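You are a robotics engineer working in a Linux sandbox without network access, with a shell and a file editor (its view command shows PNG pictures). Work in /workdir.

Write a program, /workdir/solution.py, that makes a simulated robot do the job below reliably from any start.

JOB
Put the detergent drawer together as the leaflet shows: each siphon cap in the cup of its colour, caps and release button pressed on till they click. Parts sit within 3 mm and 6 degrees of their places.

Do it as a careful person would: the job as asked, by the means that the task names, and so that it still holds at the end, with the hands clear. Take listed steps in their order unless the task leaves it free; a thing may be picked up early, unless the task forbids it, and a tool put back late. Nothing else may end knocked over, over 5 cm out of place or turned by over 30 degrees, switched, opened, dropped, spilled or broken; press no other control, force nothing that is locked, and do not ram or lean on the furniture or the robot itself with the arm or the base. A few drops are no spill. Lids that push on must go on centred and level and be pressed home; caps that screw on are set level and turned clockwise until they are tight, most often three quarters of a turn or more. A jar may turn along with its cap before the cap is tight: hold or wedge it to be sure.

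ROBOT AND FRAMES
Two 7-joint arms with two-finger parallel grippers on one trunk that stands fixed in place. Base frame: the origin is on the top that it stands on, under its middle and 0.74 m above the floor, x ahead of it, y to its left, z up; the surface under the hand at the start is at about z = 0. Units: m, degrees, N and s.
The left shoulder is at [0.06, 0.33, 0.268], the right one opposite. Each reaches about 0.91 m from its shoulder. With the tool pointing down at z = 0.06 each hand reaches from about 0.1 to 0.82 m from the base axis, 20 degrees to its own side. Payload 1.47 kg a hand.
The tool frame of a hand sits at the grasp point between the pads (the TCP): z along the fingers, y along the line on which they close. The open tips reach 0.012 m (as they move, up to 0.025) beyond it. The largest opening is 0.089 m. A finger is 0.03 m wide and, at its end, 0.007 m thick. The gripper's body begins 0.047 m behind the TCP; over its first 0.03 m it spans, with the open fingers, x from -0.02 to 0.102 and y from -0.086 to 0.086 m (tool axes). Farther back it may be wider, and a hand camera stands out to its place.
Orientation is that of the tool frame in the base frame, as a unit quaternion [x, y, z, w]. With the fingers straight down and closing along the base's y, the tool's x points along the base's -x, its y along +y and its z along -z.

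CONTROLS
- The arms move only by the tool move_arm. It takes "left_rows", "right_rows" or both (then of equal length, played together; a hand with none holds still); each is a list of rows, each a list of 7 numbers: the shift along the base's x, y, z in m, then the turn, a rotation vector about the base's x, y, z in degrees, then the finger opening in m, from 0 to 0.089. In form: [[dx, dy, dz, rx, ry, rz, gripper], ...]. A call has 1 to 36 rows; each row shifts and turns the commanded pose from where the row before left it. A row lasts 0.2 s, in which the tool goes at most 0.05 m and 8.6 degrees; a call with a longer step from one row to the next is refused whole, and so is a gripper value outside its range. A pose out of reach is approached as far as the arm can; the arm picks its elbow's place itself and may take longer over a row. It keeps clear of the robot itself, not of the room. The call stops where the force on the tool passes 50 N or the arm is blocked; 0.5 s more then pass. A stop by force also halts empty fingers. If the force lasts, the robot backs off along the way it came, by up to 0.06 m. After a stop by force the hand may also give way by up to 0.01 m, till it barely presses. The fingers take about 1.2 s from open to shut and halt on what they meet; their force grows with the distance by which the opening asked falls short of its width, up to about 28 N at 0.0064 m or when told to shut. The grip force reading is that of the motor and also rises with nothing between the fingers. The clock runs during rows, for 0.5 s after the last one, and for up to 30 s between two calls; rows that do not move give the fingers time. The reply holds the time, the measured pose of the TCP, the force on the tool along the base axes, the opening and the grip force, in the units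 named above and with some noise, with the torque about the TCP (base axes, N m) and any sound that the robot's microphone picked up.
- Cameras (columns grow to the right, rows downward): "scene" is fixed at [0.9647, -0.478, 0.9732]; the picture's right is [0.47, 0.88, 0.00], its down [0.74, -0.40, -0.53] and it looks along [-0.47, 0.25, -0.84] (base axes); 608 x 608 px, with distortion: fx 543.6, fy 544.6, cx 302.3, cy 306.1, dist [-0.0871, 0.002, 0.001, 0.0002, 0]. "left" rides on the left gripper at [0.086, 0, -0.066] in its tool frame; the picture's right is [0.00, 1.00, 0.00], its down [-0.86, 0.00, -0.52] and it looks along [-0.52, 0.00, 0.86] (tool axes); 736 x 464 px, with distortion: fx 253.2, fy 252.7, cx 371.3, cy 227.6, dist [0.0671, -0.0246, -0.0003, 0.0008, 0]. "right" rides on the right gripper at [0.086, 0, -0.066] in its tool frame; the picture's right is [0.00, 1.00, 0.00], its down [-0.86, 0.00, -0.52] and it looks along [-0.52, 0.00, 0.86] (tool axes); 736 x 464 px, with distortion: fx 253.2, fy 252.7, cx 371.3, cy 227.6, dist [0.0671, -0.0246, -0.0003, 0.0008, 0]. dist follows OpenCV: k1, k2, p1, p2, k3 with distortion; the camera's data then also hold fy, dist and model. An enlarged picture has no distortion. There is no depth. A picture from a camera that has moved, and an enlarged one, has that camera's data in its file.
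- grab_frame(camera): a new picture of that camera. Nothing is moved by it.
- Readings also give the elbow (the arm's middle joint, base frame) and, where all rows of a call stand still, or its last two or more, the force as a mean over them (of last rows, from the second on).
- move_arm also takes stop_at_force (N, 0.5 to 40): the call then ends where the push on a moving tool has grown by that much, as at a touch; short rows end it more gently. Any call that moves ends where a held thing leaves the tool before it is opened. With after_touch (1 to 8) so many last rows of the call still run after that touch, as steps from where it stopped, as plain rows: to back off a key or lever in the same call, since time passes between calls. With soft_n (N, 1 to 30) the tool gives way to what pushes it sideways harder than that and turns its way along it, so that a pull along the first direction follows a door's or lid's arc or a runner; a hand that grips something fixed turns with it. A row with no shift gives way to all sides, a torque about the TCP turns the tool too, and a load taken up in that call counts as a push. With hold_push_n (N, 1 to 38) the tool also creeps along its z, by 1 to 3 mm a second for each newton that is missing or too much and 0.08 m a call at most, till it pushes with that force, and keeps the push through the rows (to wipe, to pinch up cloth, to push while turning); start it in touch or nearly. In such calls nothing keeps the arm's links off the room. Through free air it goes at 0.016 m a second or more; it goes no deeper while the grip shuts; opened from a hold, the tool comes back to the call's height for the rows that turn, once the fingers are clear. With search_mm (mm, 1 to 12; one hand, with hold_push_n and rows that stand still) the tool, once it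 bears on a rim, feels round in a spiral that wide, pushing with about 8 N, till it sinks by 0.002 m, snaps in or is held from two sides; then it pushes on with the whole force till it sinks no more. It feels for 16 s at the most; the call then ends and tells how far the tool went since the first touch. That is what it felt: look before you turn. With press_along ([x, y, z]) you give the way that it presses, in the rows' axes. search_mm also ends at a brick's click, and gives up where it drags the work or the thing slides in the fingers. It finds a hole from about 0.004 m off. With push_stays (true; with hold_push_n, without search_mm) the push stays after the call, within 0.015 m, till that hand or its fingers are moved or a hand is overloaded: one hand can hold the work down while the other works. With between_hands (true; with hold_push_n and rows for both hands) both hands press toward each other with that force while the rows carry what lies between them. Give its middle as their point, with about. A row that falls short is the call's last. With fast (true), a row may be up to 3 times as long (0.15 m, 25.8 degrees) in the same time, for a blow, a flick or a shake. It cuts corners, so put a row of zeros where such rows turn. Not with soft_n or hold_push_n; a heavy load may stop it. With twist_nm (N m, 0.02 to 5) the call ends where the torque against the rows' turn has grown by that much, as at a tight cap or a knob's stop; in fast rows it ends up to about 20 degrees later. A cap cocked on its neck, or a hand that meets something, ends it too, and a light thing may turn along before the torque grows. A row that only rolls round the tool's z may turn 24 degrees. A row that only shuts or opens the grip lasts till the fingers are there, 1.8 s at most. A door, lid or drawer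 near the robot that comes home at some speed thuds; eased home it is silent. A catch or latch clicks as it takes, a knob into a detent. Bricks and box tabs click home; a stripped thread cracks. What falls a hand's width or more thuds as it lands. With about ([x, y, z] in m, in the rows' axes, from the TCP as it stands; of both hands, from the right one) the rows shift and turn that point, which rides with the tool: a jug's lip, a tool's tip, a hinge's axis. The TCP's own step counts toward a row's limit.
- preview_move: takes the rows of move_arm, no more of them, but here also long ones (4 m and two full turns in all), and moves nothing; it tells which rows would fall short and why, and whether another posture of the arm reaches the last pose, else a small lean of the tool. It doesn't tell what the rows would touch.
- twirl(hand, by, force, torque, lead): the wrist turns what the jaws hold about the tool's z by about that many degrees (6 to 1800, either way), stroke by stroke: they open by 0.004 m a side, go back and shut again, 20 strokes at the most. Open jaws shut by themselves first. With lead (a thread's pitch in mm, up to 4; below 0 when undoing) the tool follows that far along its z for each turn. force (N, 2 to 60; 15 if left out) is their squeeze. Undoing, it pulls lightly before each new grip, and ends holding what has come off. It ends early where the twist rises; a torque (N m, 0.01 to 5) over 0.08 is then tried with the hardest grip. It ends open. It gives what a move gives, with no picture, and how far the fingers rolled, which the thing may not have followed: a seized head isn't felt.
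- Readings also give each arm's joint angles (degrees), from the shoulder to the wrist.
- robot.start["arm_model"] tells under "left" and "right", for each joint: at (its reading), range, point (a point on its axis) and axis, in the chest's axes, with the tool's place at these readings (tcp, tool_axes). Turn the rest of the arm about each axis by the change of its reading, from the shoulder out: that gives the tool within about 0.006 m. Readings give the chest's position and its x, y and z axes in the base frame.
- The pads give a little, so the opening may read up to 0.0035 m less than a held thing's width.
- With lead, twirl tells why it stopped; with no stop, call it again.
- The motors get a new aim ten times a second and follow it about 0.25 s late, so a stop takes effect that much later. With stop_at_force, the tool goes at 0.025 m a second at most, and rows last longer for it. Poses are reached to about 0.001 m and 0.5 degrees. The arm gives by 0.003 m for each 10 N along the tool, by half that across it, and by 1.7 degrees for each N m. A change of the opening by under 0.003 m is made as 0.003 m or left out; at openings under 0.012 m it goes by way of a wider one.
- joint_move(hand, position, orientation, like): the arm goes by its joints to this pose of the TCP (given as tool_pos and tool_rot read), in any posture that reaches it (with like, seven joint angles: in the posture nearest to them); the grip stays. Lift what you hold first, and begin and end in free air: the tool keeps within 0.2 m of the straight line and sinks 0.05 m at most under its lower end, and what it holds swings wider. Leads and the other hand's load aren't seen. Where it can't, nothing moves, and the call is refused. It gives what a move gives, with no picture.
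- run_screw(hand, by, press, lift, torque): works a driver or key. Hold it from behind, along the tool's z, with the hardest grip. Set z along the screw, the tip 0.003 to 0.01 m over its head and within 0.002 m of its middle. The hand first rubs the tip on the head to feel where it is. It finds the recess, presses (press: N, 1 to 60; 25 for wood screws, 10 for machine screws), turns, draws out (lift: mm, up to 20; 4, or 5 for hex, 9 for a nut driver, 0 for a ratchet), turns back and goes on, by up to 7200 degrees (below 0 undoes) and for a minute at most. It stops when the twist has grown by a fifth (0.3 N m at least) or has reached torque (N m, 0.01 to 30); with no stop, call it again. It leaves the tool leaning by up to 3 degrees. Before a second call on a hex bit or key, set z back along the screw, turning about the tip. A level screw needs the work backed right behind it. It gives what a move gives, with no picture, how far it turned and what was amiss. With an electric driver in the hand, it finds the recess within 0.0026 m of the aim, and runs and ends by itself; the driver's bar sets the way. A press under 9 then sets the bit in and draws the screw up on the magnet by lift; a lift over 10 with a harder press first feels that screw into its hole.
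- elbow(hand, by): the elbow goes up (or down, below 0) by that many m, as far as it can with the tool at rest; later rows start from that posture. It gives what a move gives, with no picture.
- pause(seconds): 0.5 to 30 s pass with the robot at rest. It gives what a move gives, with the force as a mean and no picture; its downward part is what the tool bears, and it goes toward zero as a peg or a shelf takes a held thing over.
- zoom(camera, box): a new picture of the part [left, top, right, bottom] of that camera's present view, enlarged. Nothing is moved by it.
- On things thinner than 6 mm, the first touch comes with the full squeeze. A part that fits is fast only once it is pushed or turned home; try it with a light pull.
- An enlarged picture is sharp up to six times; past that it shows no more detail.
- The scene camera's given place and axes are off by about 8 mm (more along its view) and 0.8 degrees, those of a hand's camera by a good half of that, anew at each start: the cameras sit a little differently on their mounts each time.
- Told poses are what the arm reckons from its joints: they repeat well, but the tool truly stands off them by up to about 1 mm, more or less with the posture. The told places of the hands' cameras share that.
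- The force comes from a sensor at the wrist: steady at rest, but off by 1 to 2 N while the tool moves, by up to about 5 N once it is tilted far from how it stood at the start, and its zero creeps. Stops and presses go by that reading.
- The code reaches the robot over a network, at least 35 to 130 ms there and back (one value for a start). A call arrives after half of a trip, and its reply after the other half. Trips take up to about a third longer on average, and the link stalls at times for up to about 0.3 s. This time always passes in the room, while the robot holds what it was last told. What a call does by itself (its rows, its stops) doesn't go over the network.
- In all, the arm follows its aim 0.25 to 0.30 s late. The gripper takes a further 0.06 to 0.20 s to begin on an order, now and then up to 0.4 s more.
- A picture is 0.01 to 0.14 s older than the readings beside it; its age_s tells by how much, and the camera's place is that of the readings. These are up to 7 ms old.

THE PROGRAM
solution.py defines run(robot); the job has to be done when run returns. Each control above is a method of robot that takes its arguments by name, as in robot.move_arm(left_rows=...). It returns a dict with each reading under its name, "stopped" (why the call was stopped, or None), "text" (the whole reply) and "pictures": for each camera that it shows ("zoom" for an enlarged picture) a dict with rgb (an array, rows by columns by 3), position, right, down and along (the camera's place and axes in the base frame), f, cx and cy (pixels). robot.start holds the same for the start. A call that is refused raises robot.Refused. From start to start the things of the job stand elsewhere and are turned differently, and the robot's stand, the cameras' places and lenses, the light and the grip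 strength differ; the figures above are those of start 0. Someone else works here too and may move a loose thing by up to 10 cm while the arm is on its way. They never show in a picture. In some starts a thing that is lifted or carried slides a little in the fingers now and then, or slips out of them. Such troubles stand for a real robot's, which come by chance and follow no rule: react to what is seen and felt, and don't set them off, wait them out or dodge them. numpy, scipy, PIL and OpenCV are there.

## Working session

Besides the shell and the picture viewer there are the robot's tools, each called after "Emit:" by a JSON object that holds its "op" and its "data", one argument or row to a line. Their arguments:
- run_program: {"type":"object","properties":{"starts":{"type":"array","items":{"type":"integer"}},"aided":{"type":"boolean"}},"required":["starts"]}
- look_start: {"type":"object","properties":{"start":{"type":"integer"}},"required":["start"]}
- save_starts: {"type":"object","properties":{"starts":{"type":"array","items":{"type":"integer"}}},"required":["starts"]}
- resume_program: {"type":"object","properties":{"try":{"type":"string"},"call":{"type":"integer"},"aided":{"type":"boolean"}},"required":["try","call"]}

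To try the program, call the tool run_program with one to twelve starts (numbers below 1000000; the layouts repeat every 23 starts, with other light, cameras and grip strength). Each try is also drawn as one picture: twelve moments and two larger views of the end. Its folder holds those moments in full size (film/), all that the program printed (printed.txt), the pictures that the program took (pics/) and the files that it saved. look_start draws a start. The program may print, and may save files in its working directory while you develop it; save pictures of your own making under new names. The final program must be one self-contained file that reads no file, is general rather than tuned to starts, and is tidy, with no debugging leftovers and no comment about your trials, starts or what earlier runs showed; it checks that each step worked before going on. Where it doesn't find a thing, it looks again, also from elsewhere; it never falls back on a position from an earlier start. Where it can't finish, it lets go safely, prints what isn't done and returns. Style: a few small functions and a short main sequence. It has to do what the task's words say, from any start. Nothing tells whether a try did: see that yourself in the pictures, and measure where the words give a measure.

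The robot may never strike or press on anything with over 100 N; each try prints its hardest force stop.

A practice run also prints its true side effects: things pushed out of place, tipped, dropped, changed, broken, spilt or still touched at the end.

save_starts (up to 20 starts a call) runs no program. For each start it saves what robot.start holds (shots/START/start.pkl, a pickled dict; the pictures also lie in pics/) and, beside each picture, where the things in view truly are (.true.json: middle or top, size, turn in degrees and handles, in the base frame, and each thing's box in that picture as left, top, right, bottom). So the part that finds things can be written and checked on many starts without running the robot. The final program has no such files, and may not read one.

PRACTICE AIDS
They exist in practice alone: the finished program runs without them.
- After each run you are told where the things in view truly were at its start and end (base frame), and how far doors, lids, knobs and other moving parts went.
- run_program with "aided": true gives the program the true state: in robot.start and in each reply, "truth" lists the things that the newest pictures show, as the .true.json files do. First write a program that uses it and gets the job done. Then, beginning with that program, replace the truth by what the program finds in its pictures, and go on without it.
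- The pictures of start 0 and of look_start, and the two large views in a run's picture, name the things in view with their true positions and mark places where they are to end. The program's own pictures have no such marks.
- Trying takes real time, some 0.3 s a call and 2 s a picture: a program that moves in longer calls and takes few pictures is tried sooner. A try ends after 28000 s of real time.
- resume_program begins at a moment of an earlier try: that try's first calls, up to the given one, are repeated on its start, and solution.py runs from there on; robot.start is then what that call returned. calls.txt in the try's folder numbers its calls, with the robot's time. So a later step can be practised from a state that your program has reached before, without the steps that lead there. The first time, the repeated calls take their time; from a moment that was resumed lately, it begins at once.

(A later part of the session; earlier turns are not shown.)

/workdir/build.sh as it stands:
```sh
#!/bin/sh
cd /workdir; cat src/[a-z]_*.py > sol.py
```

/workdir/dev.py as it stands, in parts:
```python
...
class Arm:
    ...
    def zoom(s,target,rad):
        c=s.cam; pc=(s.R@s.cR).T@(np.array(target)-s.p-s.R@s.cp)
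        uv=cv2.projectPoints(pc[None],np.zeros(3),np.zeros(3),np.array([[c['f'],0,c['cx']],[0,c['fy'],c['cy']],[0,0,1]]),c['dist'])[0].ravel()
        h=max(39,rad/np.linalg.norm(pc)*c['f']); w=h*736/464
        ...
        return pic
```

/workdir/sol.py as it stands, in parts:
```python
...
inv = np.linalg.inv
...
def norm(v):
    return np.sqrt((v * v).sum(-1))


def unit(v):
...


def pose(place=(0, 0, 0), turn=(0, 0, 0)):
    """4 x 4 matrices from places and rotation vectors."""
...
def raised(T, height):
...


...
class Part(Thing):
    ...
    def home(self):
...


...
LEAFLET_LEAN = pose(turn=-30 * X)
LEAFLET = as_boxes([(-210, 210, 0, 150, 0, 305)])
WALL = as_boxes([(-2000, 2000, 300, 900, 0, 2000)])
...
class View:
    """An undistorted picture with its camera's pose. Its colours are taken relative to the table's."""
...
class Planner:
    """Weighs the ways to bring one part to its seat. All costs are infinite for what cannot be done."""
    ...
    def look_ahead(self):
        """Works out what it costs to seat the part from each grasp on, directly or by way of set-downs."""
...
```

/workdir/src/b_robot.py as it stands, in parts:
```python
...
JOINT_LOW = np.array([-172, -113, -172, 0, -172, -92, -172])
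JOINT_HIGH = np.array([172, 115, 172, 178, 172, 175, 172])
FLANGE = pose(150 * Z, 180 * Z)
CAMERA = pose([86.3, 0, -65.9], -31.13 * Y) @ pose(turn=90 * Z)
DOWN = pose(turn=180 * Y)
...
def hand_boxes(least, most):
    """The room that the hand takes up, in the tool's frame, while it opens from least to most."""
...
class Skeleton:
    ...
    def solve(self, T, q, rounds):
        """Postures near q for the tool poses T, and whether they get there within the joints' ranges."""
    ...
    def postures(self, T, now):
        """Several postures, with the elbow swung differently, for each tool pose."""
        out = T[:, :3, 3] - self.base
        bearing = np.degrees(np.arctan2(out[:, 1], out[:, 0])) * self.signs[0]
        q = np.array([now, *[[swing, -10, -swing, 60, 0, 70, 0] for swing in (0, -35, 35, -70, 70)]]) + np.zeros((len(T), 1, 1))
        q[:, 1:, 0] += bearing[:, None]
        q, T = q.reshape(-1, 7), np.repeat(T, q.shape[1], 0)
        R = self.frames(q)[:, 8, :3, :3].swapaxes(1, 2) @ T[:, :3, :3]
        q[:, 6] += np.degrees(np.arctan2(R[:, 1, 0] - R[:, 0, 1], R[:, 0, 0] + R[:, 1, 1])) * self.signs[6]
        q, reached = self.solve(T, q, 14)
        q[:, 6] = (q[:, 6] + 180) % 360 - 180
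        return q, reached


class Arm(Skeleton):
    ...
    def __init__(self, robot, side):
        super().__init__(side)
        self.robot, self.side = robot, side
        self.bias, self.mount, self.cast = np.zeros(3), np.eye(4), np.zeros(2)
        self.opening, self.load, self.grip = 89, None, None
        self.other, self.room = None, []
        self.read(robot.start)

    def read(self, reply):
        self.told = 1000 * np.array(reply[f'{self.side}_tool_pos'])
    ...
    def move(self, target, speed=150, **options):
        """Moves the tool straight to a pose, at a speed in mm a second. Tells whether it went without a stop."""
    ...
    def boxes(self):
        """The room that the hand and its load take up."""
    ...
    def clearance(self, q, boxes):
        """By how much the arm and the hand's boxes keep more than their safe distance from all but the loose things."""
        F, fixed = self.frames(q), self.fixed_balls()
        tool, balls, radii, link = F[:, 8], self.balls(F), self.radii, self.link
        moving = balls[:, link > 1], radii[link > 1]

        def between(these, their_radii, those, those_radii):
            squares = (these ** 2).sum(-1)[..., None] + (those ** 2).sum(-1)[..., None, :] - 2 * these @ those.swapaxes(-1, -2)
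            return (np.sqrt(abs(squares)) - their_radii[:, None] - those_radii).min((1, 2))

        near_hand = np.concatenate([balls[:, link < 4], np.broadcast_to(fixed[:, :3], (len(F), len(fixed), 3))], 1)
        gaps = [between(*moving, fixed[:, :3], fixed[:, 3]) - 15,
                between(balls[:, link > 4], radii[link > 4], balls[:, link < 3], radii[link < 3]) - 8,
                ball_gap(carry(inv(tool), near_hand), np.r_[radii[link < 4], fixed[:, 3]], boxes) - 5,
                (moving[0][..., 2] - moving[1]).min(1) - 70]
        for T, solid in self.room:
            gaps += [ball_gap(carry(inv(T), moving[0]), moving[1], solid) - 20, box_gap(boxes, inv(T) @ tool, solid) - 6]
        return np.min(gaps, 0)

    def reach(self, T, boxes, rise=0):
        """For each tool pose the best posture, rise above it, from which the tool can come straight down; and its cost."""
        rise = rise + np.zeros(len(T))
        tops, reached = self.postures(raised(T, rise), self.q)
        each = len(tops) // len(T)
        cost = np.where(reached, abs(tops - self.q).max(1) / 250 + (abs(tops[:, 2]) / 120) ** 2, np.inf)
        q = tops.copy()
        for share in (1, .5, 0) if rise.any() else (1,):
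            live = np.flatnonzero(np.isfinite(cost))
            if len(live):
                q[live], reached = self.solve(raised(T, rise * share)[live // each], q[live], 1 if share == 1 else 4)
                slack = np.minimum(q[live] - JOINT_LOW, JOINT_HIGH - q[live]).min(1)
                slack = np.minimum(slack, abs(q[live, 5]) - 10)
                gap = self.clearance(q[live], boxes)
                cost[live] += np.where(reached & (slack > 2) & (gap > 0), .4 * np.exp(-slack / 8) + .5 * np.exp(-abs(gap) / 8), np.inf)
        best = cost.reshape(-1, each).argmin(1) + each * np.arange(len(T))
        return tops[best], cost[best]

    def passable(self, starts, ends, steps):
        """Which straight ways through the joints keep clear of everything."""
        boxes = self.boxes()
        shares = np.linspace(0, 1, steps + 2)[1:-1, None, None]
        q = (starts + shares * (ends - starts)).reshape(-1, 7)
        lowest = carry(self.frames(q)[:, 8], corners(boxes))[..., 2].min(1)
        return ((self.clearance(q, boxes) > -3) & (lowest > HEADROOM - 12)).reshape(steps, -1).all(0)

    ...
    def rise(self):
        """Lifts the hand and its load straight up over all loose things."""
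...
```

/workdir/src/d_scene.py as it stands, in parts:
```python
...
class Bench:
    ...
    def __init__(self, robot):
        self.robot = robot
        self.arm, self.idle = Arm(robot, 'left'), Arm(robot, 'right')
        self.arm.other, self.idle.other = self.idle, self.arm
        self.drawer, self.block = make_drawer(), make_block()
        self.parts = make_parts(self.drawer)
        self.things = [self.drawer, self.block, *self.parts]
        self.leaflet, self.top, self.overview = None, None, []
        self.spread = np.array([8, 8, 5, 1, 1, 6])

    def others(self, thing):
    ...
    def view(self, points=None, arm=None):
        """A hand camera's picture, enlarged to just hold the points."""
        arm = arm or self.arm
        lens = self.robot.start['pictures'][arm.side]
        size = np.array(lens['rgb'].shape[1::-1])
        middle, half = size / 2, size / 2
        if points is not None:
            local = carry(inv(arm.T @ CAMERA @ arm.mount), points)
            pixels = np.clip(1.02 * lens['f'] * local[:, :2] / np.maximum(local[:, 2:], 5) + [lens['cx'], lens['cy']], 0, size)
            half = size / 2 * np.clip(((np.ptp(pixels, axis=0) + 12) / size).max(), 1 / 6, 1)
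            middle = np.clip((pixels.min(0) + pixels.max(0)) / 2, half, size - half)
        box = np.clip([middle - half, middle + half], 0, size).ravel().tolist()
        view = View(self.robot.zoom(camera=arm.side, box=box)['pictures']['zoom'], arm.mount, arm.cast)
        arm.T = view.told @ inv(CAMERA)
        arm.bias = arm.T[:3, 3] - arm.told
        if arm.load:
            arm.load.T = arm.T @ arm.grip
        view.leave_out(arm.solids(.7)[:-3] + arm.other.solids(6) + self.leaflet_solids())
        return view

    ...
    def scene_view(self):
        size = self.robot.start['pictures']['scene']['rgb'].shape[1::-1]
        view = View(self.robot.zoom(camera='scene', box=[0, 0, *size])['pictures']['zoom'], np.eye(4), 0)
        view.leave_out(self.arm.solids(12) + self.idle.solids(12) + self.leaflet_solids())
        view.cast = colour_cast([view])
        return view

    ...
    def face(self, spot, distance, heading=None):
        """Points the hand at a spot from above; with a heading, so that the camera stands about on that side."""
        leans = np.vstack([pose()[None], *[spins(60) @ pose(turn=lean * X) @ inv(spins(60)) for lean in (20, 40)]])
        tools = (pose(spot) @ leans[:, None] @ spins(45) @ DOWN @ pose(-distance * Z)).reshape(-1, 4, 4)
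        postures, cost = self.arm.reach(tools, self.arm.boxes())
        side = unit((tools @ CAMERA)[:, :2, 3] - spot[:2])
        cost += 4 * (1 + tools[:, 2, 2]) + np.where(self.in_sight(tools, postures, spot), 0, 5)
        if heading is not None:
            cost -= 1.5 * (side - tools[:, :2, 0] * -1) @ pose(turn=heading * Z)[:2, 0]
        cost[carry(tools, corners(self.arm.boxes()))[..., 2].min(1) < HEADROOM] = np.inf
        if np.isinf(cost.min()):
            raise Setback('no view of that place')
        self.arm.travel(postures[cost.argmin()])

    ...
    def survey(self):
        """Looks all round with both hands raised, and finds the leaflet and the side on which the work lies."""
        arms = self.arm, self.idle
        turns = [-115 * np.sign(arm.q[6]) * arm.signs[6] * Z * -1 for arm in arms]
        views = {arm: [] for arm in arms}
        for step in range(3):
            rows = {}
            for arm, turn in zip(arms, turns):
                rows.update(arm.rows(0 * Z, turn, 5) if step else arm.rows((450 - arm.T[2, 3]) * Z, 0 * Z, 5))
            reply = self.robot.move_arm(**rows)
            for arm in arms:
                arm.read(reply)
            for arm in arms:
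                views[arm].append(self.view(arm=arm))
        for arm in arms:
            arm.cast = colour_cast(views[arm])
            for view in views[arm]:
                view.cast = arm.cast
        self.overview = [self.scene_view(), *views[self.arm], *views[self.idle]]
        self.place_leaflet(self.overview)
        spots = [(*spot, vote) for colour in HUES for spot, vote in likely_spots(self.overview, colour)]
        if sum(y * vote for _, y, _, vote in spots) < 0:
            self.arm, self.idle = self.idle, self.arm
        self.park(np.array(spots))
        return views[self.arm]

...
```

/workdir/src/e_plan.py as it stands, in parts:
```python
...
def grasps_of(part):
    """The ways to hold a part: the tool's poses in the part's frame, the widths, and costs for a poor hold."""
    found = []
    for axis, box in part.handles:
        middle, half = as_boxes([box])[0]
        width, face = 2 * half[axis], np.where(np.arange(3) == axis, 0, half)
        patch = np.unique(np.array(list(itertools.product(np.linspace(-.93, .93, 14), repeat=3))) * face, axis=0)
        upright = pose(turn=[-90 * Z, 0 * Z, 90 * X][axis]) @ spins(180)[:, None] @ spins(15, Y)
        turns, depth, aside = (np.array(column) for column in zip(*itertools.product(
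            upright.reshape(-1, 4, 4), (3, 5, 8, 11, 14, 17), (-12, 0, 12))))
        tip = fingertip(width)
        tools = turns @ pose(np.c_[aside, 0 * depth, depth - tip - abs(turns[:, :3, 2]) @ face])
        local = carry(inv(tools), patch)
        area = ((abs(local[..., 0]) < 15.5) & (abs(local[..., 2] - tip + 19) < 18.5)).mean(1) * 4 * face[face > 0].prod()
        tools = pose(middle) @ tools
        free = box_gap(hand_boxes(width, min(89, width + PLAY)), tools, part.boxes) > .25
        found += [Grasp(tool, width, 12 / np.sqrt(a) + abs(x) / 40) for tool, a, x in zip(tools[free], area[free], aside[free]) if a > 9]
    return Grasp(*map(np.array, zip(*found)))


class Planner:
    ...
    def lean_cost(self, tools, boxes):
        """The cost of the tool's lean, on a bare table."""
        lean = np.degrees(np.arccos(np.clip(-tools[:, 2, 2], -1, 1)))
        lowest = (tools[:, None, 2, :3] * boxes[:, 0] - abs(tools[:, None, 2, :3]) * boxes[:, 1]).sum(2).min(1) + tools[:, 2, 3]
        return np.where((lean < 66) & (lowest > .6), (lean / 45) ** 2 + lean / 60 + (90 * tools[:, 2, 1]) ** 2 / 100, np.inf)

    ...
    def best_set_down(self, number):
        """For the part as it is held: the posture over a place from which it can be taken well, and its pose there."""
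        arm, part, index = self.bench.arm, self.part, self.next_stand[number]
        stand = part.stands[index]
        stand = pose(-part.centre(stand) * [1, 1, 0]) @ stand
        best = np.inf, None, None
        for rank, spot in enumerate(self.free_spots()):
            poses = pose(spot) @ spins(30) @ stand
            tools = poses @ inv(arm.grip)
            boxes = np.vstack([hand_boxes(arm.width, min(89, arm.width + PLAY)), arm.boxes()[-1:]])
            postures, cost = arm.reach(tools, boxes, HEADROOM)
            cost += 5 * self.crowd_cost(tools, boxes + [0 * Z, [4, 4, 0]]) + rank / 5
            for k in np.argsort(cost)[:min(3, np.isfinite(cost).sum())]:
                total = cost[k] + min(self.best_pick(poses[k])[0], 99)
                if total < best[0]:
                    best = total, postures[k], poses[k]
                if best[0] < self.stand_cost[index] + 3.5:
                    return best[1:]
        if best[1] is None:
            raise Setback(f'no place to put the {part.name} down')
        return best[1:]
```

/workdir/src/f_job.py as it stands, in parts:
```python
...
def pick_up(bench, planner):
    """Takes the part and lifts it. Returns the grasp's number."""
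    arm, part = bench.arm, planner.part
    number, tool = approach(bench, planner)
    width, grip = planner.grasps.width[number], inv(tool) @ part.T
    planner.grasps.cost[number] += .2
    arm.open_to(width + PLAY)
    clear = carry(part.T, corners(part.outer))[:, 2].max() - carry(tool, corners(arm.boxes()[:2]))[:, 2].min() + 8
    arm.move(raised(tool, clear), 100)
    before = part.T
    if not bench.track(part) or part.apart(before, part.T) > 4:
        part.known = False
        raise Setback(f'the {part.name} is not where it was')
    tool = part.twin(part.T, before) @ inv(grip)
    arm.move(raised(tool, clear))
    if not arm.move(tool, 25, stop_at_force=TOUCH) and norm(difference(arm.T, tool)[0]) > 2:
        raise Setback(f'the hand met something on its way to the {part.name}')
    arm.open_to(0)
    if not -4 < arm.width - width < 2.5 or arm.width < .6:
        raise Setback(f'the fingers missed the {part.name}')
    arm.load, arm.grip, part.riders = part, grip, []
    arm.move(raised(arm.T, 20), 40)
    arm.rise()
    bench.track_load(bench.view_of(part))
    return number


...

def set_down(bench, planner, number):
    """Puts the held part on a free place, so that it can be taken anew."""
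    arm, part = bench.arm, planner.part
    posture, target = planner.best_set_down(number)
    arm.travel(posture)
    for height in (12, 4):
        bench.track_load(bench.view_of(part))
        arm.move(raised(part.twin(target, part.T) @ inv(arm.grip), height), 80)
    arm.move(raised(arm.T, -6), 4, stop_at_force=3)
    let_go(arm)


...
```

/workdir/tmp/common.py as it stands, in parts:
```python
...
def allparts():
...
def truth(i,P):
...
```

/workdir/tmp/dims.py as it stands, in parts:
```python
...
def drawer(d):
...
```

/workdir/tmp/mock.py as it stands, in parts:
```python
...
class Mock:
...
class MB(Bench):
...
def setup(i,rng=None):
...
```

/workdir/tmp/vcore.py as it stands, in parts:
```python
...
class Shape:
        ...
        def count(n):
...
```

```bash
cd /workdir && python3 - <<'EOF'
s=open('src/b_robot.py').read()
s=s.replace("        return np.min(gaps, 0)\n\n    def reach","        self.gaps = np.array(gaps)  # DEV\n        return np.min(gaps, 0)\n\n    def reach")
open('src/b_robot.py','w').write(s)
EOF
./build.sh; cat >> tmp/mock.py <<'EOF'
def why(arm,T,boxes,rise):
    print('tool',T[:3,3],'x',T[:3,0],'z',T[:3,2],'r',norm(T[:2,3]-arm.base[:2]).round())
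    q,ok=arm.postures(raised(T,rise)[None],arm.q)
    for k in range(len(q)):
        qq=q[k:k+1];out=f' {int(ok[k])} {qq[0].round()}'
        for sh in(1,.5,0):
            qq,o=arm.solve(raised(T,rise*sh)[None],qq,4);arm.clearance(qq,boxes);out+=f' | {int(o[0])} sl{np.minimum(qq-JOINT_LOW,JOINT_HIGH-qq).min():.0f} {arm.gaps[:,0].clip(max=99).astype(int)}'
        print(out)
EOF
cat > tmp/p3.py <<'EOF'
from mock import *
for i,n in((6,'blue cup'),(14,'blue cup'),(21,'green cup'),(7,'front')):
    R,b,P=setup(i);part=P[n];pl=Planner(b,part);pl.look_ahead();print(i,n,np.isfinite(pl.direct).sum(),np.isfinite(pl.onward).sum())
    for f in(0,180): why(b.arm,part.home()@pose(40*Z,(90+f)*Z)@DOWN,hand_boxes(3,11),90)
EOF
python3 tmp/p3.py
```

```text
6 blue cup 0 0
tool [207.02 262.27  44.  ] x [-0.02 -1.   -0.  ] z [ 0.  0. -1.] r 162.0
 1 [ -15.  -87.   41.  176.   41.   90. -103.] | 1 sl2 [99 18 27 99 99 99 99 99] | 0 sl0 [99 -4 37 99 99 99 99 99] | 0 sl0 [ 99 -35  57  99  99  99  99  99]
 0 [ 25. -73.  -0. 178.  -0.  73. -66.] | 0 sl0 [99 45 59 99 99 99 99 99] | 0 sl0 [99 45 73 99 99 99 99 99] | 0 sl0 [99 45 84 99 99 99 99 99]
 0 [  5. -76.  23. 178.  22.  78. -85.] | 0 sl0 [99 36 50 99 99 99 99 99] | 0 sl0 [99 29 62 99 99 99 99 99] | 0 sl0 [99 20 71 99 99 99 99 99]
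 0 [ 44. -76. -23. 178. -22.  78. -47.] | 0 sl0 [99 45 51 99 99 99 99 99] | 0 sl0 [99 45 66 99 99 99 99 99] | 0 sl0 [99 45 82 99 99 99 99 99]
 1 [ -1. -79.  29. 178.  29.  81. -91.] | 1 sl0 [99 28 43 99 99 99 99 99] | 0 sl0 [99 19 54 99 99 99 99 99] | 0 sl0 [99  3 65 99 99 99 99 99]
 1 [ 51. -79. -29. 178. -29.  81. -41.] | 1 sl0 [99 45 48 99 99 99 99 99] | 0 sl0 [99 45 64 99 99 99 99 99] | 0 sl0 [99 44 82 99 99 99 99 99]
tool [207.02 262.27  44.  ] x [ 0.02  1.   -0.  ] z [-0. -0. -1.] r 162.0
 1 [-15. -87.  41. 176.  41.  90.  77.] | 1 sl2 [99 18 27 99 99 99 99 99] | 0 sl0 [99 -4 37 99 99 99 99 99] | 0 sl0 [ 99 -35  56  99  99  99  99  99]
 0 [ 25. -73.  -0. 178.  -0.  73. 114.] | 0 sl0 [99 45 53 99 99 99 99 99] | 0 sl0 [99 45 68 99 99 99 99 99] | 0 sl0 [99 45 79 99 99 99 99 99]
 0 [  5. -76.  23. 178.  22.  78.  95.] | 0 sl0 [99 36 49 99 99 99 99 99] | 0 sl0 [99 29 61 99 99 99 99 99] | 0 sl0 [99 20 70 99 99 99 99 99]
 0 [ 44. -76. -23. 178. -22.  78. 133.] | 0 sl0 [99 45 46 99 99 99 99 99] | 0 sl0 [99 45 62 99 99 99 99 99] | 0 sl0 [99 45 79 99 99 99 99 99]
 1 [ -1. -79.  29. 178.  29.  81.  89.] | 1 sl0 [99 28 43 99 99 99 99 99] | 0 sl0 [99 19 54 99 99 99 99 99] | 0 sl0 [99  3 64 99 99 99 99 99]
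 1 [ 51. -79. -29. 178. -29.  81. 139.] | 1 sl0 [99 45 43 99 99 99 99 99] | 0 sl0 [99 45 60 99 99 99 99 99] | 0 sl0 [99 44 80 99 99 99 99 99]
14 blue cup 0 0
tool [ 276.14 -345.31   44.  ] x [ 0.97  0.24 -0.  ] z [-0. -0. -1.] r 217.0
 1 [-41. -61.  39. 170.  36.  69. -48.] | 1 sl8 [53 39 77 99 99 99 99 99] | 1 sl4 [69 17 81 99 99 99 99 99] | 1 sl2 [99 -2 83 96 99 99 99 99]
 1 [ -4. -50.   0. 172.   0.  58. -18.] | 1 sl6 [99 64 99 99 99 99 99 99] | 1 sl1 [99 49 99 99 99 99 99 99] | 0 sl0 [99 45 99 99 99 99 99 99]
 1 [-28. -54.  26. 171.  24.  62. -37.] | 1 sl7 [99 51 93 99 99 99 99 99] | 1 sl2 [99 33 97 99 99 99 99 99] | 1 sl0 [99 21 99 96 99 99 99 99]
 1 [ 20. -54. -26. 171. -24.  62.   1.] | 1 sl7 [99 67 99 99 99 99 99 99] | 1 sl2 [99 53 99 99 99 99 99 99] | 1 sl0 [99 45 99 96 99 99 99 99]
 1 [-36. -58.  34. 170.  32.  66. -44.] | 1 sl8 [77 43 83 99 99 99 99 99] | 1 sl3 [92 24 87 99 99 99 99 99] | 1 sl1 [99  8 90 96 99 99 99 99]
 1 [ 28. -58. -34. 170. -32.  66.   8.] | 1 sl8 [99 69 97 99 99 99 99 99] | 1 sl3 [99 56 99 99 99 99 99 99] | 1 sl1 [99 49 99 96 99 99 99 99]
tool [ 276.14 -345.31   44.  ] x [-0.97 -0.24 -0.  ] z [ 0.  0. -1.] r 217.0
 1 [-41. -61.  39. 170.  36.  69. 132.] | 1 sl8 [53 39 54 99 99 99 99 99] | 1 sl4 [69 17 58 99 99 99 99 99] | 1 sl2 [99 -2 58 96 99 99 99 99]
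 1 [ -4. -50.  -0. 172.  -0.  58. 162.] | 1 sl6 [99 64 56 99 99 99 99 99] | 1 sl1 [99 49 58 99 99 99 99 99] | 0 sl0 [99 45 67 99 99 99 99 99]
 1 [-28. -54.  26. 171.  24.  62. 143.] | 1 sl7 [99 51 60 99 99 99 99 99] | 1 sl2 [99 33 58 99 99 99 99 99] | 1 sl0 [99 21 58 96 99 99 99 99]
 1 [  20.  -54.  -26.  171.  -24.   62. -179.] | 1 sl-7 [99 67 52 99 99 99 99 99] | 1 sl-6 [99 53 56 99 99 99 99 99] | 1 sl-5 [99 45 58 96 99 99 99 99]
 1 [-36. -58.  34. 170.  32.  66. 136.] | 1 sl8 [77 43 58 99 99 99 99 99] | 1 sl3 [92 24 58 99 99 99 99 99] | 1 sl1 [99  8 58 96 99 99 99 99]
 1 [  28.  -58.  -34.  170.  -32.   66. -172.] | 1 sl-0 [99 69 51 99 99 99 99 99] | 1 sl0 [99 56 55 99 99 99 99 99] | 1 sl1 [99 49 58 96 99 99 99 99]
21 green cup 0 0
tool [ 216.64 -402.54   44.  ] x [ 0.91  0.42 -0.  ] z [-0. -0. -1.] r 173.0
 1 [-46. -71.  24. 177.  23.  74. -69.] | 1 sl1 [32 37 56 99 99 99 99 99] | 0 sl0 [45 28 68 99 99 99 99 99] | 0 sl0 [69 20 85 99 99 99 99 99]
 1 [-25. -68.  -0. 178.  -0.  70. -50.] | 1 sl0 [99 45 67 99 99 99 99 99] | 0 sl0 [99 45 85 99 99 99 99 99] | 0 sl0 [99 45 99 99 99 99 99 99]
 1 [-45. -71.  23. 177.  23.  74. -69.] | 1 sl1 [35 37 57 99 99 99 99 99] | 0 sl0 [47 29 69 99 99 99 99 99] | 0 sl0 [71 21 86 99 99 99 99 99]
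 1 [ -5. -71. -23. 177. -23.  74. -31.] | 1 sl1 [99 47 62 99 99 99 99 99] | 0 sl0 [99 45 77 99 99 99 99 99] | 0 sl0 [99 45 93 99 99 99 99 99]
 1 [-52. -74.  30. 177.  30.  77. -75.] | 1 sl1 [ 7 31 48 99 99 99 99 99] | 0 sl0 [20 18 60 99 99 99 99 99] | 0 sl0 [44  4 76 99 99 99 99 99]
 1 [  2. -74. -30. 177. -30.  77. -25.] | 1 sl1 [99 50 60 99 99 99 99 99] | 0 sl0 [99 45 74 99 99 99 99 99] | 0 sl0 [99 44 89 99 99 99 99 99]
tool [ 216.64 -402.54   44.  ] x [-0.91 -0.42 -0.  ] z [ 0.  0. -1.] r 173.0
 1 [-46. -71.  24. 177.  23.  74. 111.] | 1 sl1 [32 37 52 99 99 99 99 99] | 0 sl0 [45 28 65 99 99 99 99 99] | 0 sl0 [69 20 81 99 99 99 99 99]
 1 [-25. -68.  -0. 178.  -0.  70. 130.] | 1 sl0 [99 45 59 99 99 99 99 99] | 0 sl0 [99 45 78 99 99 99 99 99] | 0 sl0 [99 45 99 99 99 99 99 99]
 1 [-45. -71.  23. 177.  23.  74. 111.] | 1 sl1 [35 37 53 99 99 99 99 99] | 0 sl0 [47 29 66 99 99 99 99 99] | 0 sl0 [71 21 82 99 99 99 99 99]
 1 [ -5. -71. -23. 177. -23.  74. 149.] | 1 sl1 [99 47 56 99 99 99 99 99] | 0 sl0 [99 45 73 99 99 99 99 99] | 0 sl0 [99 45 92 99 99 99 99 99]
 1 [-52. -74.  30. 177.  30.  77. 105.] | 1 sl1 [ 7 31 46 99 99 99 99 99] | 0 sl0 [20 18 56 99 99 99 99 99] | 0 sl0 [44  4 73 99 99 99 99 99]
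 1 [  2. -74. -30. 177. -30.  77. 155.] | 1 sl1 [99 50 55 99 99 99 99 99] | 0 sl0 [99 45 70 99 99 99 99 99] | 0 sl0 [99 44 89 99 99 99 99 99]
7 front 0 0
tool [177.67 372.08  40.  ] x [ 0.37 -0.93 -0.  ] z [-0.  0. -1.] r 125.0
 0 [ -38.  -96.   21.  178.   21.   93. -107.] | 0 sl0 [69 35  9 99 99 99 99 99] | 0 sl0 [86 22  1 90 99 99 99 99] | 0 sl0 [ 99  -1 -10  57  99  99  99  99]
 0 [-20. -94.   0. 178.   0.  90. -88.] | 0 sl0 [99 45 22 99 99 99 99 99] | 0 sl0 [99 32  5 88 99 99 99 99] | 0 sl0 [ 99  19 -10  78  99  99  99  99]
 0 [ -38.  -96.   21.  178.   21.   94. -107.] | 0 sl0 [67 35  9 99 99 99 99 99] | 0 sl0 [85 22  1 90 99 99 99 99] | 0 sl0 [99 -1 -9 56 99 99 99 99]
 0 [ -2. -96. -21. 178. -21.  94. -69.] | 0 sl0 [99 38 19 99 99 99 99 99] | 0 sl0 [99 32 14 72 99 99 99 99] | 0 sl0 [99 30 13 26 99 99 99 99]
 0 [ -43.  -98.   27.  178.   27.   96. -113.] | 0 sl0 [39 28  2 99 99 99 99 99] | 0 sl0 [59 17  1 83 99 99 99 99] | 0 sl0 [ 99 -26   8  44  99  99  99  99]
 0 [  4. -98. -27. 178. -27.  96. -63.] | 0 sl0 [99 36 18 99 99 99 99 99] | 0 sl0 [99 35 19 59 99 99 99 99] | 0 sl0 [99 37 32  8 99 99 99 99]
tool [177.67 372.08  40.  ] x [-0.37  0.93 -0.  ] z [ 0. -0. -1.] r 125.0
 0 [-38. -96.  21. 178.  21.  93.  73.] | 0 sl0 [69 35 13 99 99 99 99 99] | 0 sl0 [86 22  2 90 99 99 99 99] | 0 sl0 [ 99  -1 -12  57  99  99  99  99]
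 0 [-20. -94.   0. 178.   0.  90.  92.] | 0 sl0 [99 45 22 99 99 99 99 99] | 0 sl0 [99 32  5 88 99 99 99 99] | 0 sl0 [ 99  19 -10  78  99  99  99  99]
 0 [-38. -96.  21. 178.  21.  94.  73.] | 0 sl0 [67 35 13 99 99 99 99 99] | 0 sl0 [85 22  2 90 99 99 99 99] | 0 sl0 [ 99  -1 -12  56  99  99  99  99]
 0 [ -2. -96. -21. 178. -21.  94. 111.] | 0 sl0 [99 38 19 99 99 99 99 99] | 0 sl0 [99 32 14 72 99 99 99 99] | 0 sl0 [99 30 17 26 99 99 99 99]
 0 [-43. -98.  27. 178.  27.  96.  67.] | 0 sl0 [39 28  7 99 99 99 99 99] | 0 sl0 [59 17  1 83 99 99 99 99] | 0 sl0 [ 99 -26   2  44  99  99  99  99]
 0 [  4. -98. -27. 178. -27.  96. 117.] | 0 sl0 [99 36 18 99 99 99 99 99] | 0 sl0 [99 35 19 59 99 99 99 99] | 0 sl0 [99 37 36  8 99 99 99 99]
```

```bash
cd /workdir && python3 - <<'EOF'
s=open('src/b_robot.py').read()
s=s.replace('''        """Several postures, with the elbow swung differently, for each tool pose."""''','''        """Several postures, with the elbow swung and the wrist turned over, for each tool pose."""''')
s=s.replace('''        q = np.array([now, *[[swing, -10, -swing, 60, 0, 70, 0] for swing in (0, -35, 35, -70, 70)]]) + np.zeros((len(T), 1, 1))
''','''        q = np.array([now, *SEEDS]) + np.zeros((len(T), 1, 1))
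''')
s=s.replace('''FLANGE = ''','''SEEDS = [[swing, -10, -swing, 60, 0, 70, 0] for swing in (0, -35, 35, -70, 70)] + \\
        [[s * swing, -30, -s * swing, 140, s * 150, -65, 0] for swing in (35, 60) for s in (-1, 1)]
FLANGE = ''',1)
open('src/b_robot.py','w').write(s)
EOF
./build.sh; python3 tmp/p3.py | grep -A10 -E "^[0-9]" | cut -c1-200; python3 -c "
import pickle;d=pickle.load(open('shots/0/start.pkl','rb'));print(d['arm_model']['left']['range'],d['arm_model']['right']['range'],d['arm_model'].keys(),d['arm_model']['left'].keys())"
```

```text
6 blue cup 12 164
tool [207.02 262.27  44.  ] x [-0.02 -1.   -0.  ] z [ 0.  0. -1.] r 162.0
 1 [ -15.  -87.   41.  176.   41.   90. -103.] | 1 sl2 [99 18 27 99 99 99 99 99] | 0 sl0 [99 -4 37 99 99 99 99 99] | 0 sl0 [ 99 -35  57  99  99  99  99  99]
 0 [ 25. -73.  -0. 178.  -0.  73. -66.] | 0 sl0 [99 45 59 99 99 99 99 99] | 0 sl0 [99 45 73 99 99 99 99 99] | 0 sl0 [99 45 84 99 99 99 99 99]
 0 [  5. -76.  23. 178.  22.  78. -85.] | 0 sl0 [99 36 50 99 99 99 99 99] | 0 sl0 [99 29 62 99 99 99 99 99] | 0 sl0 [99 20 71 99 99 99 99 99]
 0 [ 44. -76. -23. 178. -22.  78. -47.] | 0 sl0 [99 45 51 99 99 99 99 99] | 0 sl0 [99 45 66 99 99 99 99 99] | 0 sl0 [99 45 82 99 99 99 99 99]
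 1 [ -1. -79.  29. 178.  29.  81. -91.] | 1 sl0 [99 28 43 99 99 99 99 99] | 0 sl0 [99 19 54 99 99 99 99 99] | 0 sl0 [99  3 65 99 99 99 99 99]
 1 [ 51. -79. -29. 178. -29.  81. -41.] | 1 sl0 [99 45 48 99 99 99 99 99] | 0 sl0 [99 45 64 99 99 99 99 99] | 0 sl0 [99 44 82 99 99 99 99 99]
 1 [ -16.  -28.   29.  157. -163.  -49.   87.] | 1 sl9 [99 37 25 99 99 99 99 99] | 1 sl9 [99 33 27 99 99 99 99 99] | 1 sl6 [99 29 39 96 99 99 99 99]
 1 [ 65. -28. -29. 157. 163. -49. 140.] | 1 sl9 [99 60 45 99 99 99 99 99] | 1 sl9 [99 58 47 99 99 99 99 99] | 1 sl6 [99 57 50 96 99 99 99 99]
 1 [ -29.  -32.   37.  158. -156.  -52.   77.] | 1 sl16 [99 24 11 99 99 99 99 99] | 1 sl17 [99 19 13 99 99 99 99 99] | 1 sl15 [99 13 24 96 99 99 99 99]
--
14 blue cup 12 164
tool [ 276.14 -345.31   44.  ] x [ 0.97  0.24 -0.  ] z [-0. -0. -1.] r 217.0
 1 [-41. -61.  39. 170.  36.  69. -48.] | 1 sl8 [53 39 77 99 99 99 99 99] | 1 sl4 [69 17 81 99 99 99 99 99] | 1 sl2 [99 -2 83 96 99 99 99 99]
 1 [ -4. -50.   0. 172.   0.  58. -18.] | 1 sl6 [99 64 99 99 99 99 99 99] | 1 sl1 [99 49 99 99 99 99 99 99] | 0 sl0 [99 45 99 99 99 99 99 99]
 1 [-28. -54.  26. 171.  24.  62. -37.] | 1 sl7 [99 51 93 99 99 99 99 99] | 1 sl2 [99 33 97 99 99 99 99 99] | 1 sl0 [99 21 99 96 99 99 99 99]
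 1 [ 20. -54. -26. 171. -24.  62.   1.] | 1 sl7 [99 67 99 99 99 99 99 99] | 1 sl2 [99 53 99 99 99 99 99 99] | 1 sl0 [99 45 99 96 99 99 99 99]
 1 [-36. -58.  34. 170.  32.  66. -44.] | 1 sl8 [77 43 83 99 99 99 99 99] | 1 sl3 [92 24 87 99 99 99 99 99] | 1 sl1 [99  8 90 96 99 99 99 99]
 1 [ 28. -58. -34. 170. -32.  66.   8.] | 1 sl8 [99 69 97 99 99 99 99 99] | 1 sl3 [99 56 99 99 99 99 99 99] | 1 sl1 [99 49 99 96 99 99 99 99]
 1 [ -51.  -16.   39.  146. -167.  -47.  144.] | 1 sl5 [99 82 66 99 99 99 99 99] | 1 sl1 [99 78 68 99 99 99 99 99] | 0 sl0 [99 79 82 99 99 99 99 99]
 1 [ 42. -16. -39. 146. 167. -47. 180.] | 1 sl-8 [99 99 94 99 99 99 99 99] | 1 sl-1 [99 99 99 99 99 99 99 99] | 0 sl0 [99 99 99 99 99 99 99 99]
 1 [ -70.  -23.   53.  147. -156.  -49.  130.] | 1 sl16 [99 64 47 99 99 99 99 99] | 1 sl13 [99 59 51 99 99 99 99 99] | 1 sl8 [99 58 68 96 99 99 99 99]
--
21 green cup 16 164
tool [ 216.64 -402.54   44.  ] x [ 0.91  0.42 -0.  ] z [-0. -0. -1.] r 173.0
 1 [-46. -71.  24. 177.  23.  74. -69.] | 1 sl1 [32 37 56 99 99 99 99 99] | 0 sl0 [45 28 68 99 99 99 99 99] | 0 sl0 [69 20 85 99 99 99 99 99]
 1 [-25. -68.  -0. 178.  -0.  70. -50.] | 1 sl0 [99 45 67 99 99 99 99 99] | 0 sl0 [99 45 85 99 99 99 99 99] | 0 sl0 [99 45 99 99 99 99 99 99]
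 1 [-45. -71.  23. 177.  23.  74. -69.] | 1 sl1 [35 37 57 99 99 99 99 99] | 0 sl0 [47 29 69 99 99 99 99 99] | 0 sl0 [71 21 86 99 99 99 99 99]
 1 [ -5. -71. -23. 177. -23.  74. -31.] | 1 sl1 [99 47 62 99 99 99 99 99] | 0 sl0 [99 45 77 99 99 99 99 99] | 0 sl0 [99 45 93 99 99 99 99 99]
 1 [-52. -74.  30. 177.  30.  77. -75.] | 1 sl1 [ 7 31 48 99 99 99 99 99] | 0 sl0 [20 18 60 99 99 99 99 99] | 0 sl0 [44  4 76 99 99 99 99 99]
 1 [  2. -74. -30. 177. -30.  77. -25.] | 1 sl1 [99 50 60 99 99 99 99 99] | 0 sl0 [99 45 74 99 99 99 99 99] | 0 sl0 [99 44 89 99 99 99 99 99]
 1 [ -67.  -25.   31.  155. -163.  -49.  105.] | 1 sl9 [99 46 30 99 99 99 99 99] | 1 sl9 [99 42 32 99 99 99 99 99] | 1 sl3 [99 37 40 96 99 99 99 99]
 1 [ 17. -25. -31. 155. 163. -49. 155.] | 1 sl9 [99 70 57 99 99 99 99 99] | 1 sl9 [99 68 56 99 99 99 99 99] | 1 sl3 [99 67 59 96 99 99 99 99]
 1 [ -81.  -30.   40.  156. -156.  -51.   94.] | 1 sl16 [99 31 15 99 99 99 99 99] | 1 sl17 [99 26 17 99 99 99 99 99] | 1 sl13 [99 19 21 96 99 99 99 99]
--
7 front 48 486
tool [177.67 372.08  40.  ] x [ 0.37 -0.93 -0.  ] z [-0.  0. -1.] r 125.0
 0 [ -38.  -96.   21.  178.   21.   93. -107.] | 0 sl0 [69 35  9 99 99 99 99 99] | 0 sl0 [86 22  1 90 99 99 99 99] | 0 sl0 [ 99  -1 -10  57  99  99  99  99]
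 0 [-20. -94.   0. 178.   0.  90. -88.] | 0 sl0 [99 45 22 99 99 99 99 99] | 0 sl0 [99 32  5 88 99 99 99 99] | 0 sl0 [ 99  19 -10  78  99  99  99  99]
 0 [ -38.  -96.   21.  178.   21.   94. -107.] | 0 sl0 [67 35  9 99 99 99 99 99] | 0 sl0 [85 22  1 90 99 99 99 99] | 0 sl0 [99 -1 -9 56 99 99 99 99]
 0 [ -2. -96. -21. 178. -21.  94. -69.] | 0 sl0 [99 38 19 99 99 99 99 99] | 0 sl0 [99 32 14 72 99 99 99 99] | 0 sl0 [99 30 13 26 99 99 99 99]
 0 [ -43.  -98.   27.  178.   27.   96. -113.] | 0 sl0 [39 28  2 99 99 99 99 99] | 0 sl0 [59 17  1 83 99 99 99 99] | 0 sl0 [ 99 -26   8  44  99  99  99  99]
 0 [  4. -98. -27. 178. -27.  96. -63.] | 0 sl0 [99 36 18 99 99 99 99 99] | 0 sl0 [99 35 19 59 99 99 99 99] | 0 sl0 [99 37 32  8 99 99 99 99]
 1 [ -58.  -36.   23.  164. -163.  -51.   63.] | 1 sl9 [ 99   8 -11  99  99  99  99  99] | 1 sl11 [99  6 -3 99 99 99 99 99] | 1 sl9 [99  3  8 92 99 99 99 99]
 1 [ 18. -36. -23. 164. 163. -51. 122.] | 1 sl9 [99 23 11 99 99 99 99 99] | 1 sl11 [99 22 14 99 99 99 99 99] | 1 sl9 [99 22 17 92 99 99 99 99]
 1 [ -67.  -39.   29.  164. -158.  -53.   54.] | 1 sl14 [ 99  -2 -22  99  99  99  99  99] | 1 sl10 [ 99  -5 -13  99  99  99  99  99] | 1 sl8 [99 -9  0 92 99 99 99 99]
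[[-175.0, 175.0], [-116.0, 118.0], [-175.0, 175.0], [-3.0, 181.0], [-175.0, 175.0], [-95.0, 178.0], [-175.0, 175.0]] [[-175.0, 175.0], [-116.0, 118.0], [-175.0, 175.0], [-3.0, 181.0], [-175.0, 175.0], [-95.0, 178.0], [-175.0, 175.0]] dict_keys(['left', 'right']) dict_keys(['at', 'range', 'point', 'axis', 'slides', 'tcp', 'tool_axes'])
```

```bash
cd /workdir && python3 - <<'EOF'
s=open('src/e_plan.py').read()
s=s.replace("(3, 5, 8, 11, 14, 17), (-12, 0, 12))))","range(3, 19, 2), range(-12, 13, 4))))")
s=s.replace("(lean < 66)","(lean < 52)")
open('src/e_plan.py','w').write(s)
EOF
./build.sh; cat > tmp/all.sh <<'EOF'
cd /workdir
timeout 570 python3 tmp/p1.py "[0,1,2,3,4,5,6,7,8,9,10]" > tmp/o1.txt 2>&1 &
timeout 570 python3 tmp/p1.py "[11,12,36,14,15,16,17,18,19,20,21,22]" > tmp/o2.txt 2>&1; wait; cat tmp/o1.txt tmp/o2.txt | sed 's/ drawer.*idle.*//' | cut -c1-200 | grep -E "==|FAIL|down.*down.*down|!!|Error|line|(cup|cover|front|flap|divider).*down"
EOF
sed -i 's/^    R,b,P=setup(i);/    try: R,b,P=setup(i)\n    except Setback as e: print("== FAIL setup",i,e);continue\n    /' tmp/p1.py; sh tmp/all.sh
```

```text
== layout 0 right
   !! row short right [456.32  79.9  449.38] [  45.2    41.84    4.12   17.48   -3.2   120.47 -133.24]
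== layout 1 left
== layout 2 right
   !! row short right [ 176.65 -330.15   46.62] [ 104.56   -5.82 -105.23  157.88  172.    -35.6  -165.96]
   !! row short right [ 176.65 -330.15   63.45] [ 106.69    4.08 -112.64  156.46  172.    -40.48 -183.24]
   !! row short right [ 176.65 -330.15   80.29] [ 123.07    8.03 -130.3   155.8   172.    -45.02 -186.42]
   !! row short right [ 176.65 -330.15   97.12] [ 136.78   10.59 -144.09  155.35  172.    -48.8  -185.93]
   !! row short right [ 176.65 -330.15  113.95] [ 148.37   12.87 -155.26  154.82  172.    -52.31 -184.18]
   !! row short right [ 176.65 -330.15  130.79] [ 158.43   15.08 -164.55  154.14  172.    -55.69 -181.77]
== layout 3 left
== layout 4 right
== layout 5 right
== layout 6 left
  blue cup   cpu  1.0 t  43 jm6 pick w3 lean0 c1.0 on3.7 | down lean0 [ 150. -100.] | pick w3 lean0 c0.6 on1.1 | seat h0 lean0
== layout 7 left
  blue cap   cpu 10.8 t  77 jm6 pick w16 lean0 c1.0 on11.8 | down lean0 [375. 225.] | pick w16 lean0 c1.0 on11.8 | down lean0 [375. 225.] | pick w16 lean0 c1.0 on11.8 | down lean0 [375. 225.] | pick w
== layout 8 right
== layout 9 right
== FAIL setup 10 no way there
== layout 11 right
   !! row short left [456.38 -78.39 450.22] [  44.53   41.24    6.74   18.39   -5.19  120.1  -132.92]
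== layout 12 right
   !! row short left [455.25 -83.22 449.42] [  45.57   43.21    4.64   15.13   -3.75  121.51 -132.89]
== layout 36 right
== layout 14 right
== layout 15 left
== layout 16 left
== layout 17 right
  blue cup   cpu  0.7 t  43 jm5 pick w3 lean0 c1.0 on3.3 | down lean0 [ 400. -550.] | pick w3 lean0 c0.6 on0.9 | seat h0 lean0
== layout 18 right
  button     cpu 10.4 t  80 jm7 pick w18 lean0 c1.0 on11.3 | down lean0 [200.  50.] | pick w18 lean0 c1.0 on11.0 | down lean0 [200.  50.] | pick w18 lean0 c1.0 on11.0 | down lean0 [200.  50.] | pick w
== layout 19 left
   !! row short left [454.11 -88.41 449.91] [  46.22   44.59    4.54   12.79   -3.89  122.34 -132.56]
== layout 20 right
  green cup  cpu  0.7 t  46 jm6 pick w3 lean15 c1.3 on4.7 | down lean15 [ 425. -300.] | pick w3 lean0 c1.0 on1.8 | seat h0 lean0
  cover      cpu  0.8 t  41 jm6 pick w6 lean15 c0.7 on3.7 | down lean15 [ 250. -100.] | pick w6 lean0 c0.7 on1.1 | seat h0 lean0
== layout 21 right
  cover      cpu  1.3 t  54 jm13 pick w6 lean30 c0.9 on4.2 | down lean30 [ 375. -650.] | pick w6 lean0 c0.7 on1.1 | seat h0 lean0
== layout 22 left
```

```bash
cd /workdir && python3 - <<'EOF'
def sub(f,a,b):
    s=open(f).read(); assert s.count(a)==1,(f,a,s.count(a)); open(f,'w').write(s.replace(a,b))
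B,D,E,F='src/b_robot.py','src/d_scene.py','src/e_plan.py','src/f_job.py'
sub(B,"""        self.other, self.room = None, []
""","""        self.other, self.room = None, []
        lens = robot.start['pictures'][side]
        self.lens = lens['f'], np.array([lens['cx'], lens['cy']]), np.array(lens['rgb'].shape[1::-1])
""")
sub(D,"""        lens = self.robot.start['pictures'][arm.side]
        size = np.array(lens['rgb'].shape[1::-1])
""","""        focal, centre, size = arm.lens
""")
sub(D,"1.02 * lens['f'] * local[:, :2] / np.maximum(local[:, 2:], 5) + [lens['cx'], lens['cy']]","1.02 * focal * local[:, :2] / np.maximum(local[:, 2:], 5) + centre")
sub(D,"""        size = self.robot.start['pictures']['scene']['rgb'].shape[1::-1]
        view = View(self.robot.zoom(camera='scene', box=[0, 0, *size])""","""        view = View(self.robot.zoom(camera='scene', box=self.scene_box)""")
sub(D,"""        self.leaflet, self.top, self.overview = None, None, []
""","""        self.leaflet, self.top, self.overview = None, None, []
        self.scene_box = [0, 0, *robot.start['pictures']['scene']['rgb'].shape[1::-1]]
""")
sub(D,"-115 * np.sign(arm.q[6]) * arm.signs[6] * Z * -1","115 * np.sign(arm.q[6]) * arm.signs[6] * Z")
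sub(D,"""        side = unit((tools @ CAMERA)[:, :2, 3] - spot[:2])
""","")
sub(D,"cost -= 1.5 * (side - tools[:, :2, 0] * -1) @ pose(turn=heading * Z)[:2, 0]","cost -= 3 * tools[:, :3, 0] @ pose(turn=heading * Z)[:3, 0]")
sub(B,"""        for share in (1, .5, 0) if rise.any() else (1,):""","""        for share in (1, .66, .33, 0) if rise.any() else (1,):""")
sub(B,"1 if share == 1 else 4)","1 if share == 1 else 3)")
sub(B,"""                cost[live] += np.where(reached & (slack > 2) & (gap > 0), .4 * np.exp(-slack / 8) + .5 * np.exp(-abs(gap) / 8), np.inf)
""","""                strain = .4 * np.exp(-slack / 8) + .4 * np.exp(-abs(gap) / 8) + (abs(q - tops)[live].max(1) / 70) ** 2
                cost[live] += np.where(reached & (slack > 2) & (gap > 0), strain, np.inf)
""")
sub(B,"""        return ((self.clearance(q, boxes) > -3) &""","""        least = min(0, self.clearance(self.q, boxes)[0]) - 3
        return ((self.clearance(q, boxes) > least) &""")
sub(E,"for k in np.argsort(cost)[:min(3, np.isfinite(cost).sum())]:","for k in np.argsort(cost)[:np.isfinite(cost).sum()]:")
sub(F,"""    width, grip = planner.grasps.width[number], inv(tool) @ part.T
""","""    width, grip = planner.grasps.width[number], inv(planner.grasps.tool[number])
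    part.T = tool @ grip
""")
sub(F,"""            else:
                set_down(bench, planner, number)""","""            else:
                planner.grasps.cost[number] += 2 * (planner.direct[number] < planner.onward[number] + .5)
                set_down(bench, planner, number)""")
EOF
./build.sh; cat > tmp/p4.py <<'EOF'
from mock import *
R=Mock(10);b=MB(R);tr=truth(10,allparts());b.arm.room=b.idle.room=[(tr['leaflet']@LEAFLET_LEAN,LEAFLET),(tr['leaflet'],WALL)]
for a in (b.arm,b.idle): a.move(raised(a.T,450-a.T[2,3]));a.clearance(a.q,a.boxes());print(a.side,a.T[:3,3],a.gaps[:,0])
EOF
python3 tmp/p4.py; python3 tmp/p1.py "[2,7,10,18]" | cut -c1-220
```

```text
left [462.46 -25.67 449.4 ] [192.83 227.01 245.12 153.   287.88 167.38 -18.05  65.55]
right [ 377.57 -517.31  449.6 ] [219.45 202.5  261.03 153.   310.39 434.93 494.03 516.94]
== layout 2 right drawer [ 335.06 -174.83] idle [ 20.06 556.51 380.  ] [-100.    -46.48    0.    129.39    0.     97.09    0.  ]
  divider    cpu  1.4 t  20 jm2 pick w32 lean0 c1.7 on0.6 | seat h0 lean0
  flap       cpu  1.6 t  21 jm2 pick w24 lean0 c2.1 on0.9 | seat h0 lean0
  blue cup   cpu  0.7 t  23 jm2 pick w3 lean0 c0.6 on0.6 | seat h0 lean0
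  green cup  cpu  0.7 t  21 jm2 pick w3 lean0 c1.0 on0.7 | seat h0 lean0
  blue cap   cpu 12.2 t  77 jm13 pick w16 lean30 c1.4 on12.0 | down lean30 [ 300. -475.] | pick w16 lean45 c1.5 on5.9 | down lean45 [ 300. -475.] | pick w16 lean0 c1.7 on0.6 | seat h0 lean0
  green cap  cpu  7.5 t  52 jm6 pick w16 lean45 c1.5 on5.6 | down lean45 [ 300. -475.] | pick w16 lean0 c1.3 on0.8 | seat h0 lean0
  cover      cpu  0.8 t  25 jm4 pick w6 lean0 c0.7 on0.4 | seat h0 lean0
  button     cpu  7.6 t  67 jm8 pick w18 lean0 c1.0 on11.0 | down lean0 [200. -25.] | pick w18 lean45 c1.6 on5.7 | down lean45 [200. -25.] | pick w18 lean0 c1.3 on0.5 | seat h0 lean0
  front      cpu  0.8 t  21 jm2 pick w12 lean0 c1.0 on0.5 | seat h0 lean0
== layout 7 left drawer [277.25 412.31] idle [ -55.   -529.19  380.  ] [-120.    -46.48   -0.    129.39   -0.     97.09    0.  ]
  divider    cpu  0.8 t  22 jm2 pick w32 lean0 c1.7 on1.1 | seat h0 lean0
  flap       cpu  0.9 t  21 jm2 pick w24 lean0 c2.1 on1.2 | seat h0 lean0
  blue cup   cpu  0.4 t  30 jm6 pick w3 lean0 c0.6 on1.4 | seat h0 lean0
  green cup  cpu  0.5 t  24 jm2 pick w3 lean0 c1.0 on1.0 | seat h0 lean0
  blue cap   cpu  7.6 t  75 jm10 pick w16 lean0 c1.0 on11.9 | down lean0 [375. 225.] | pick w16 lean45 c1.5 on6.6 | down lean45 [375. 225.] | pick w16 lean0 c1.7 on1.1 | seat h0 lean0
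  green cap  cpu  5.0 t  55 jm8 pick w16 lean45 c1.5 on6.4 | down lean45 [375. 225.] | pick w16 lean0 c1.3 on1.0 | seat h0 lean0
  cover      cpu  0.4 t  23 jm3 pick w6 lean0 c0.7 on1.2 | seat h0 lean0
  button     cpu  5.9 t  53 jm7 pick w18 lean45 c1.6 on6.1 | down lean45 [500. 400.] | pick w18 lean0 c1.3 on0.9 | seat h0 lean0
  front      cpu  0.9 t  25 jm3 pick w12 lean0 c1.0 on1.6 | seat h0 lean0
== layout 10 right drawer [ 358.4  -358.66] idle [175.   130.81 380.  ] [ 20.22 -51.85  20.05 128.54  15.95 101.13 -23.92]
  divider    cpu  0.9 t  20 jm2 pick w32 lean0 c1.7 on0.5 | seat h0 lean0
  flap       cpu  0.9 t  21 jm2 pick w24 lean0 c2.1 on0.9 | seat h0 lean0
  blue cup   cpu  0.5 t  24 jm2 pick w3 lean0 c0.6 on0.8 | seat h0 lean0
  green cup  cpu  0.5 t  24 jm3 pick w3 lean0 c1.0 on1.3 | seat h0 lean0
  blue cap   cpu  7.9 t  69 jm10 pick w16 lean0 c1.5 on11.1 | down lean0 [ 425. -600.] | pick w16 lean45 c1.5 on5.8 | down lean45 [ 425. -600.] | pick w16 lean0 c1.7 on0.5 | seat h0 lean0
  green cap  cpu  7.9 t  69 jm9 pick w16 lean0 c1.0 on11.4 | down lean0 [ 325. -550.] | pick w16 lean45 c1.5 on6.1 | down lean45 [ 325. -550.] | pick w16 lean0 c1.4 on1.1 | seat h0 lean0
  cover      cpu  0.4 t  24 jm2 pick w6 lean0 c0.7 on0.5 | seat h0 lean0
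  button     cpu  7.0 t  74 jm11 pick w18 lean0 c1.0 on11.7 | down lean0 [ 325. -550.] | pick w18 lean45 c1.6 on6.4 | down lean45 [ 325. -550.] | pick w18 lean0 c1.3 on1.0 | seat h0 lean0
  front      cpu  0.7 t  23 jm3 pick w12 lean0 c1.0 on0.7 | seat h0 lean0
== layout 18 right drawer [ 275.72 -304.8 ] idle [-55.   529.19 380.  ] [-88.19 -49.89 -16.46 128.86 -12.69  99.61  18.88]
  divider    cpu  0.7 t  21 jm2 pick w32 lean0 c1.7 on1.2 | seat h0 lean0
  flap       cpu  0.8 t  21 jm2 pick w24 lean0 c2.1 on0.9 | seat h0 lean0
  blue cup   cpu  0.4 t  27 jm3 pick w3 lean0 c0.6 on1.6 | seat h0 lean0
  green cup  cpu  0.4 t  25 jm3 pick w3 lean0 c1.0 on1.7 | seat h0 lean0
  blue cap   cpu  4.2 t  54 jm7 pick w16 lean45 c1.5 on6.7 | down lean45 [ 350. -525.] | pick w16 lean0 c1.7 on1.3 | seat h0 lean0
  green cap  cpu  4.8 t  51 jm6 pick w16 lean45 c1.5 on6.2 | down lean45 [ 350. -525.] | pick w16 lean0 c1.3 on1.3 | seat h0 lean0
  cover      cpu  1.1 t  45 jm7 pick w6 lean15 c0.7 on4.1 | down lean15 [ 225. -100.] | pick w6 lean0 c0.7 on1.1 | seat h0 lean0
  button     cpu  6.6 t  71 jm8 pick w18 lean0 c1.0 on11.5 | down lean0 [200.  50.] | pick w18 lean45 c1.6 on5.8 | down lean45 [200.  50.] | pick w18 lean0 c1.3 on1.0 | seat h0 lean0
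  front      cpu  0.6 t  27 jm3 pick w12 lean0 c1.0 on1.2 | seat h0 lean0
```

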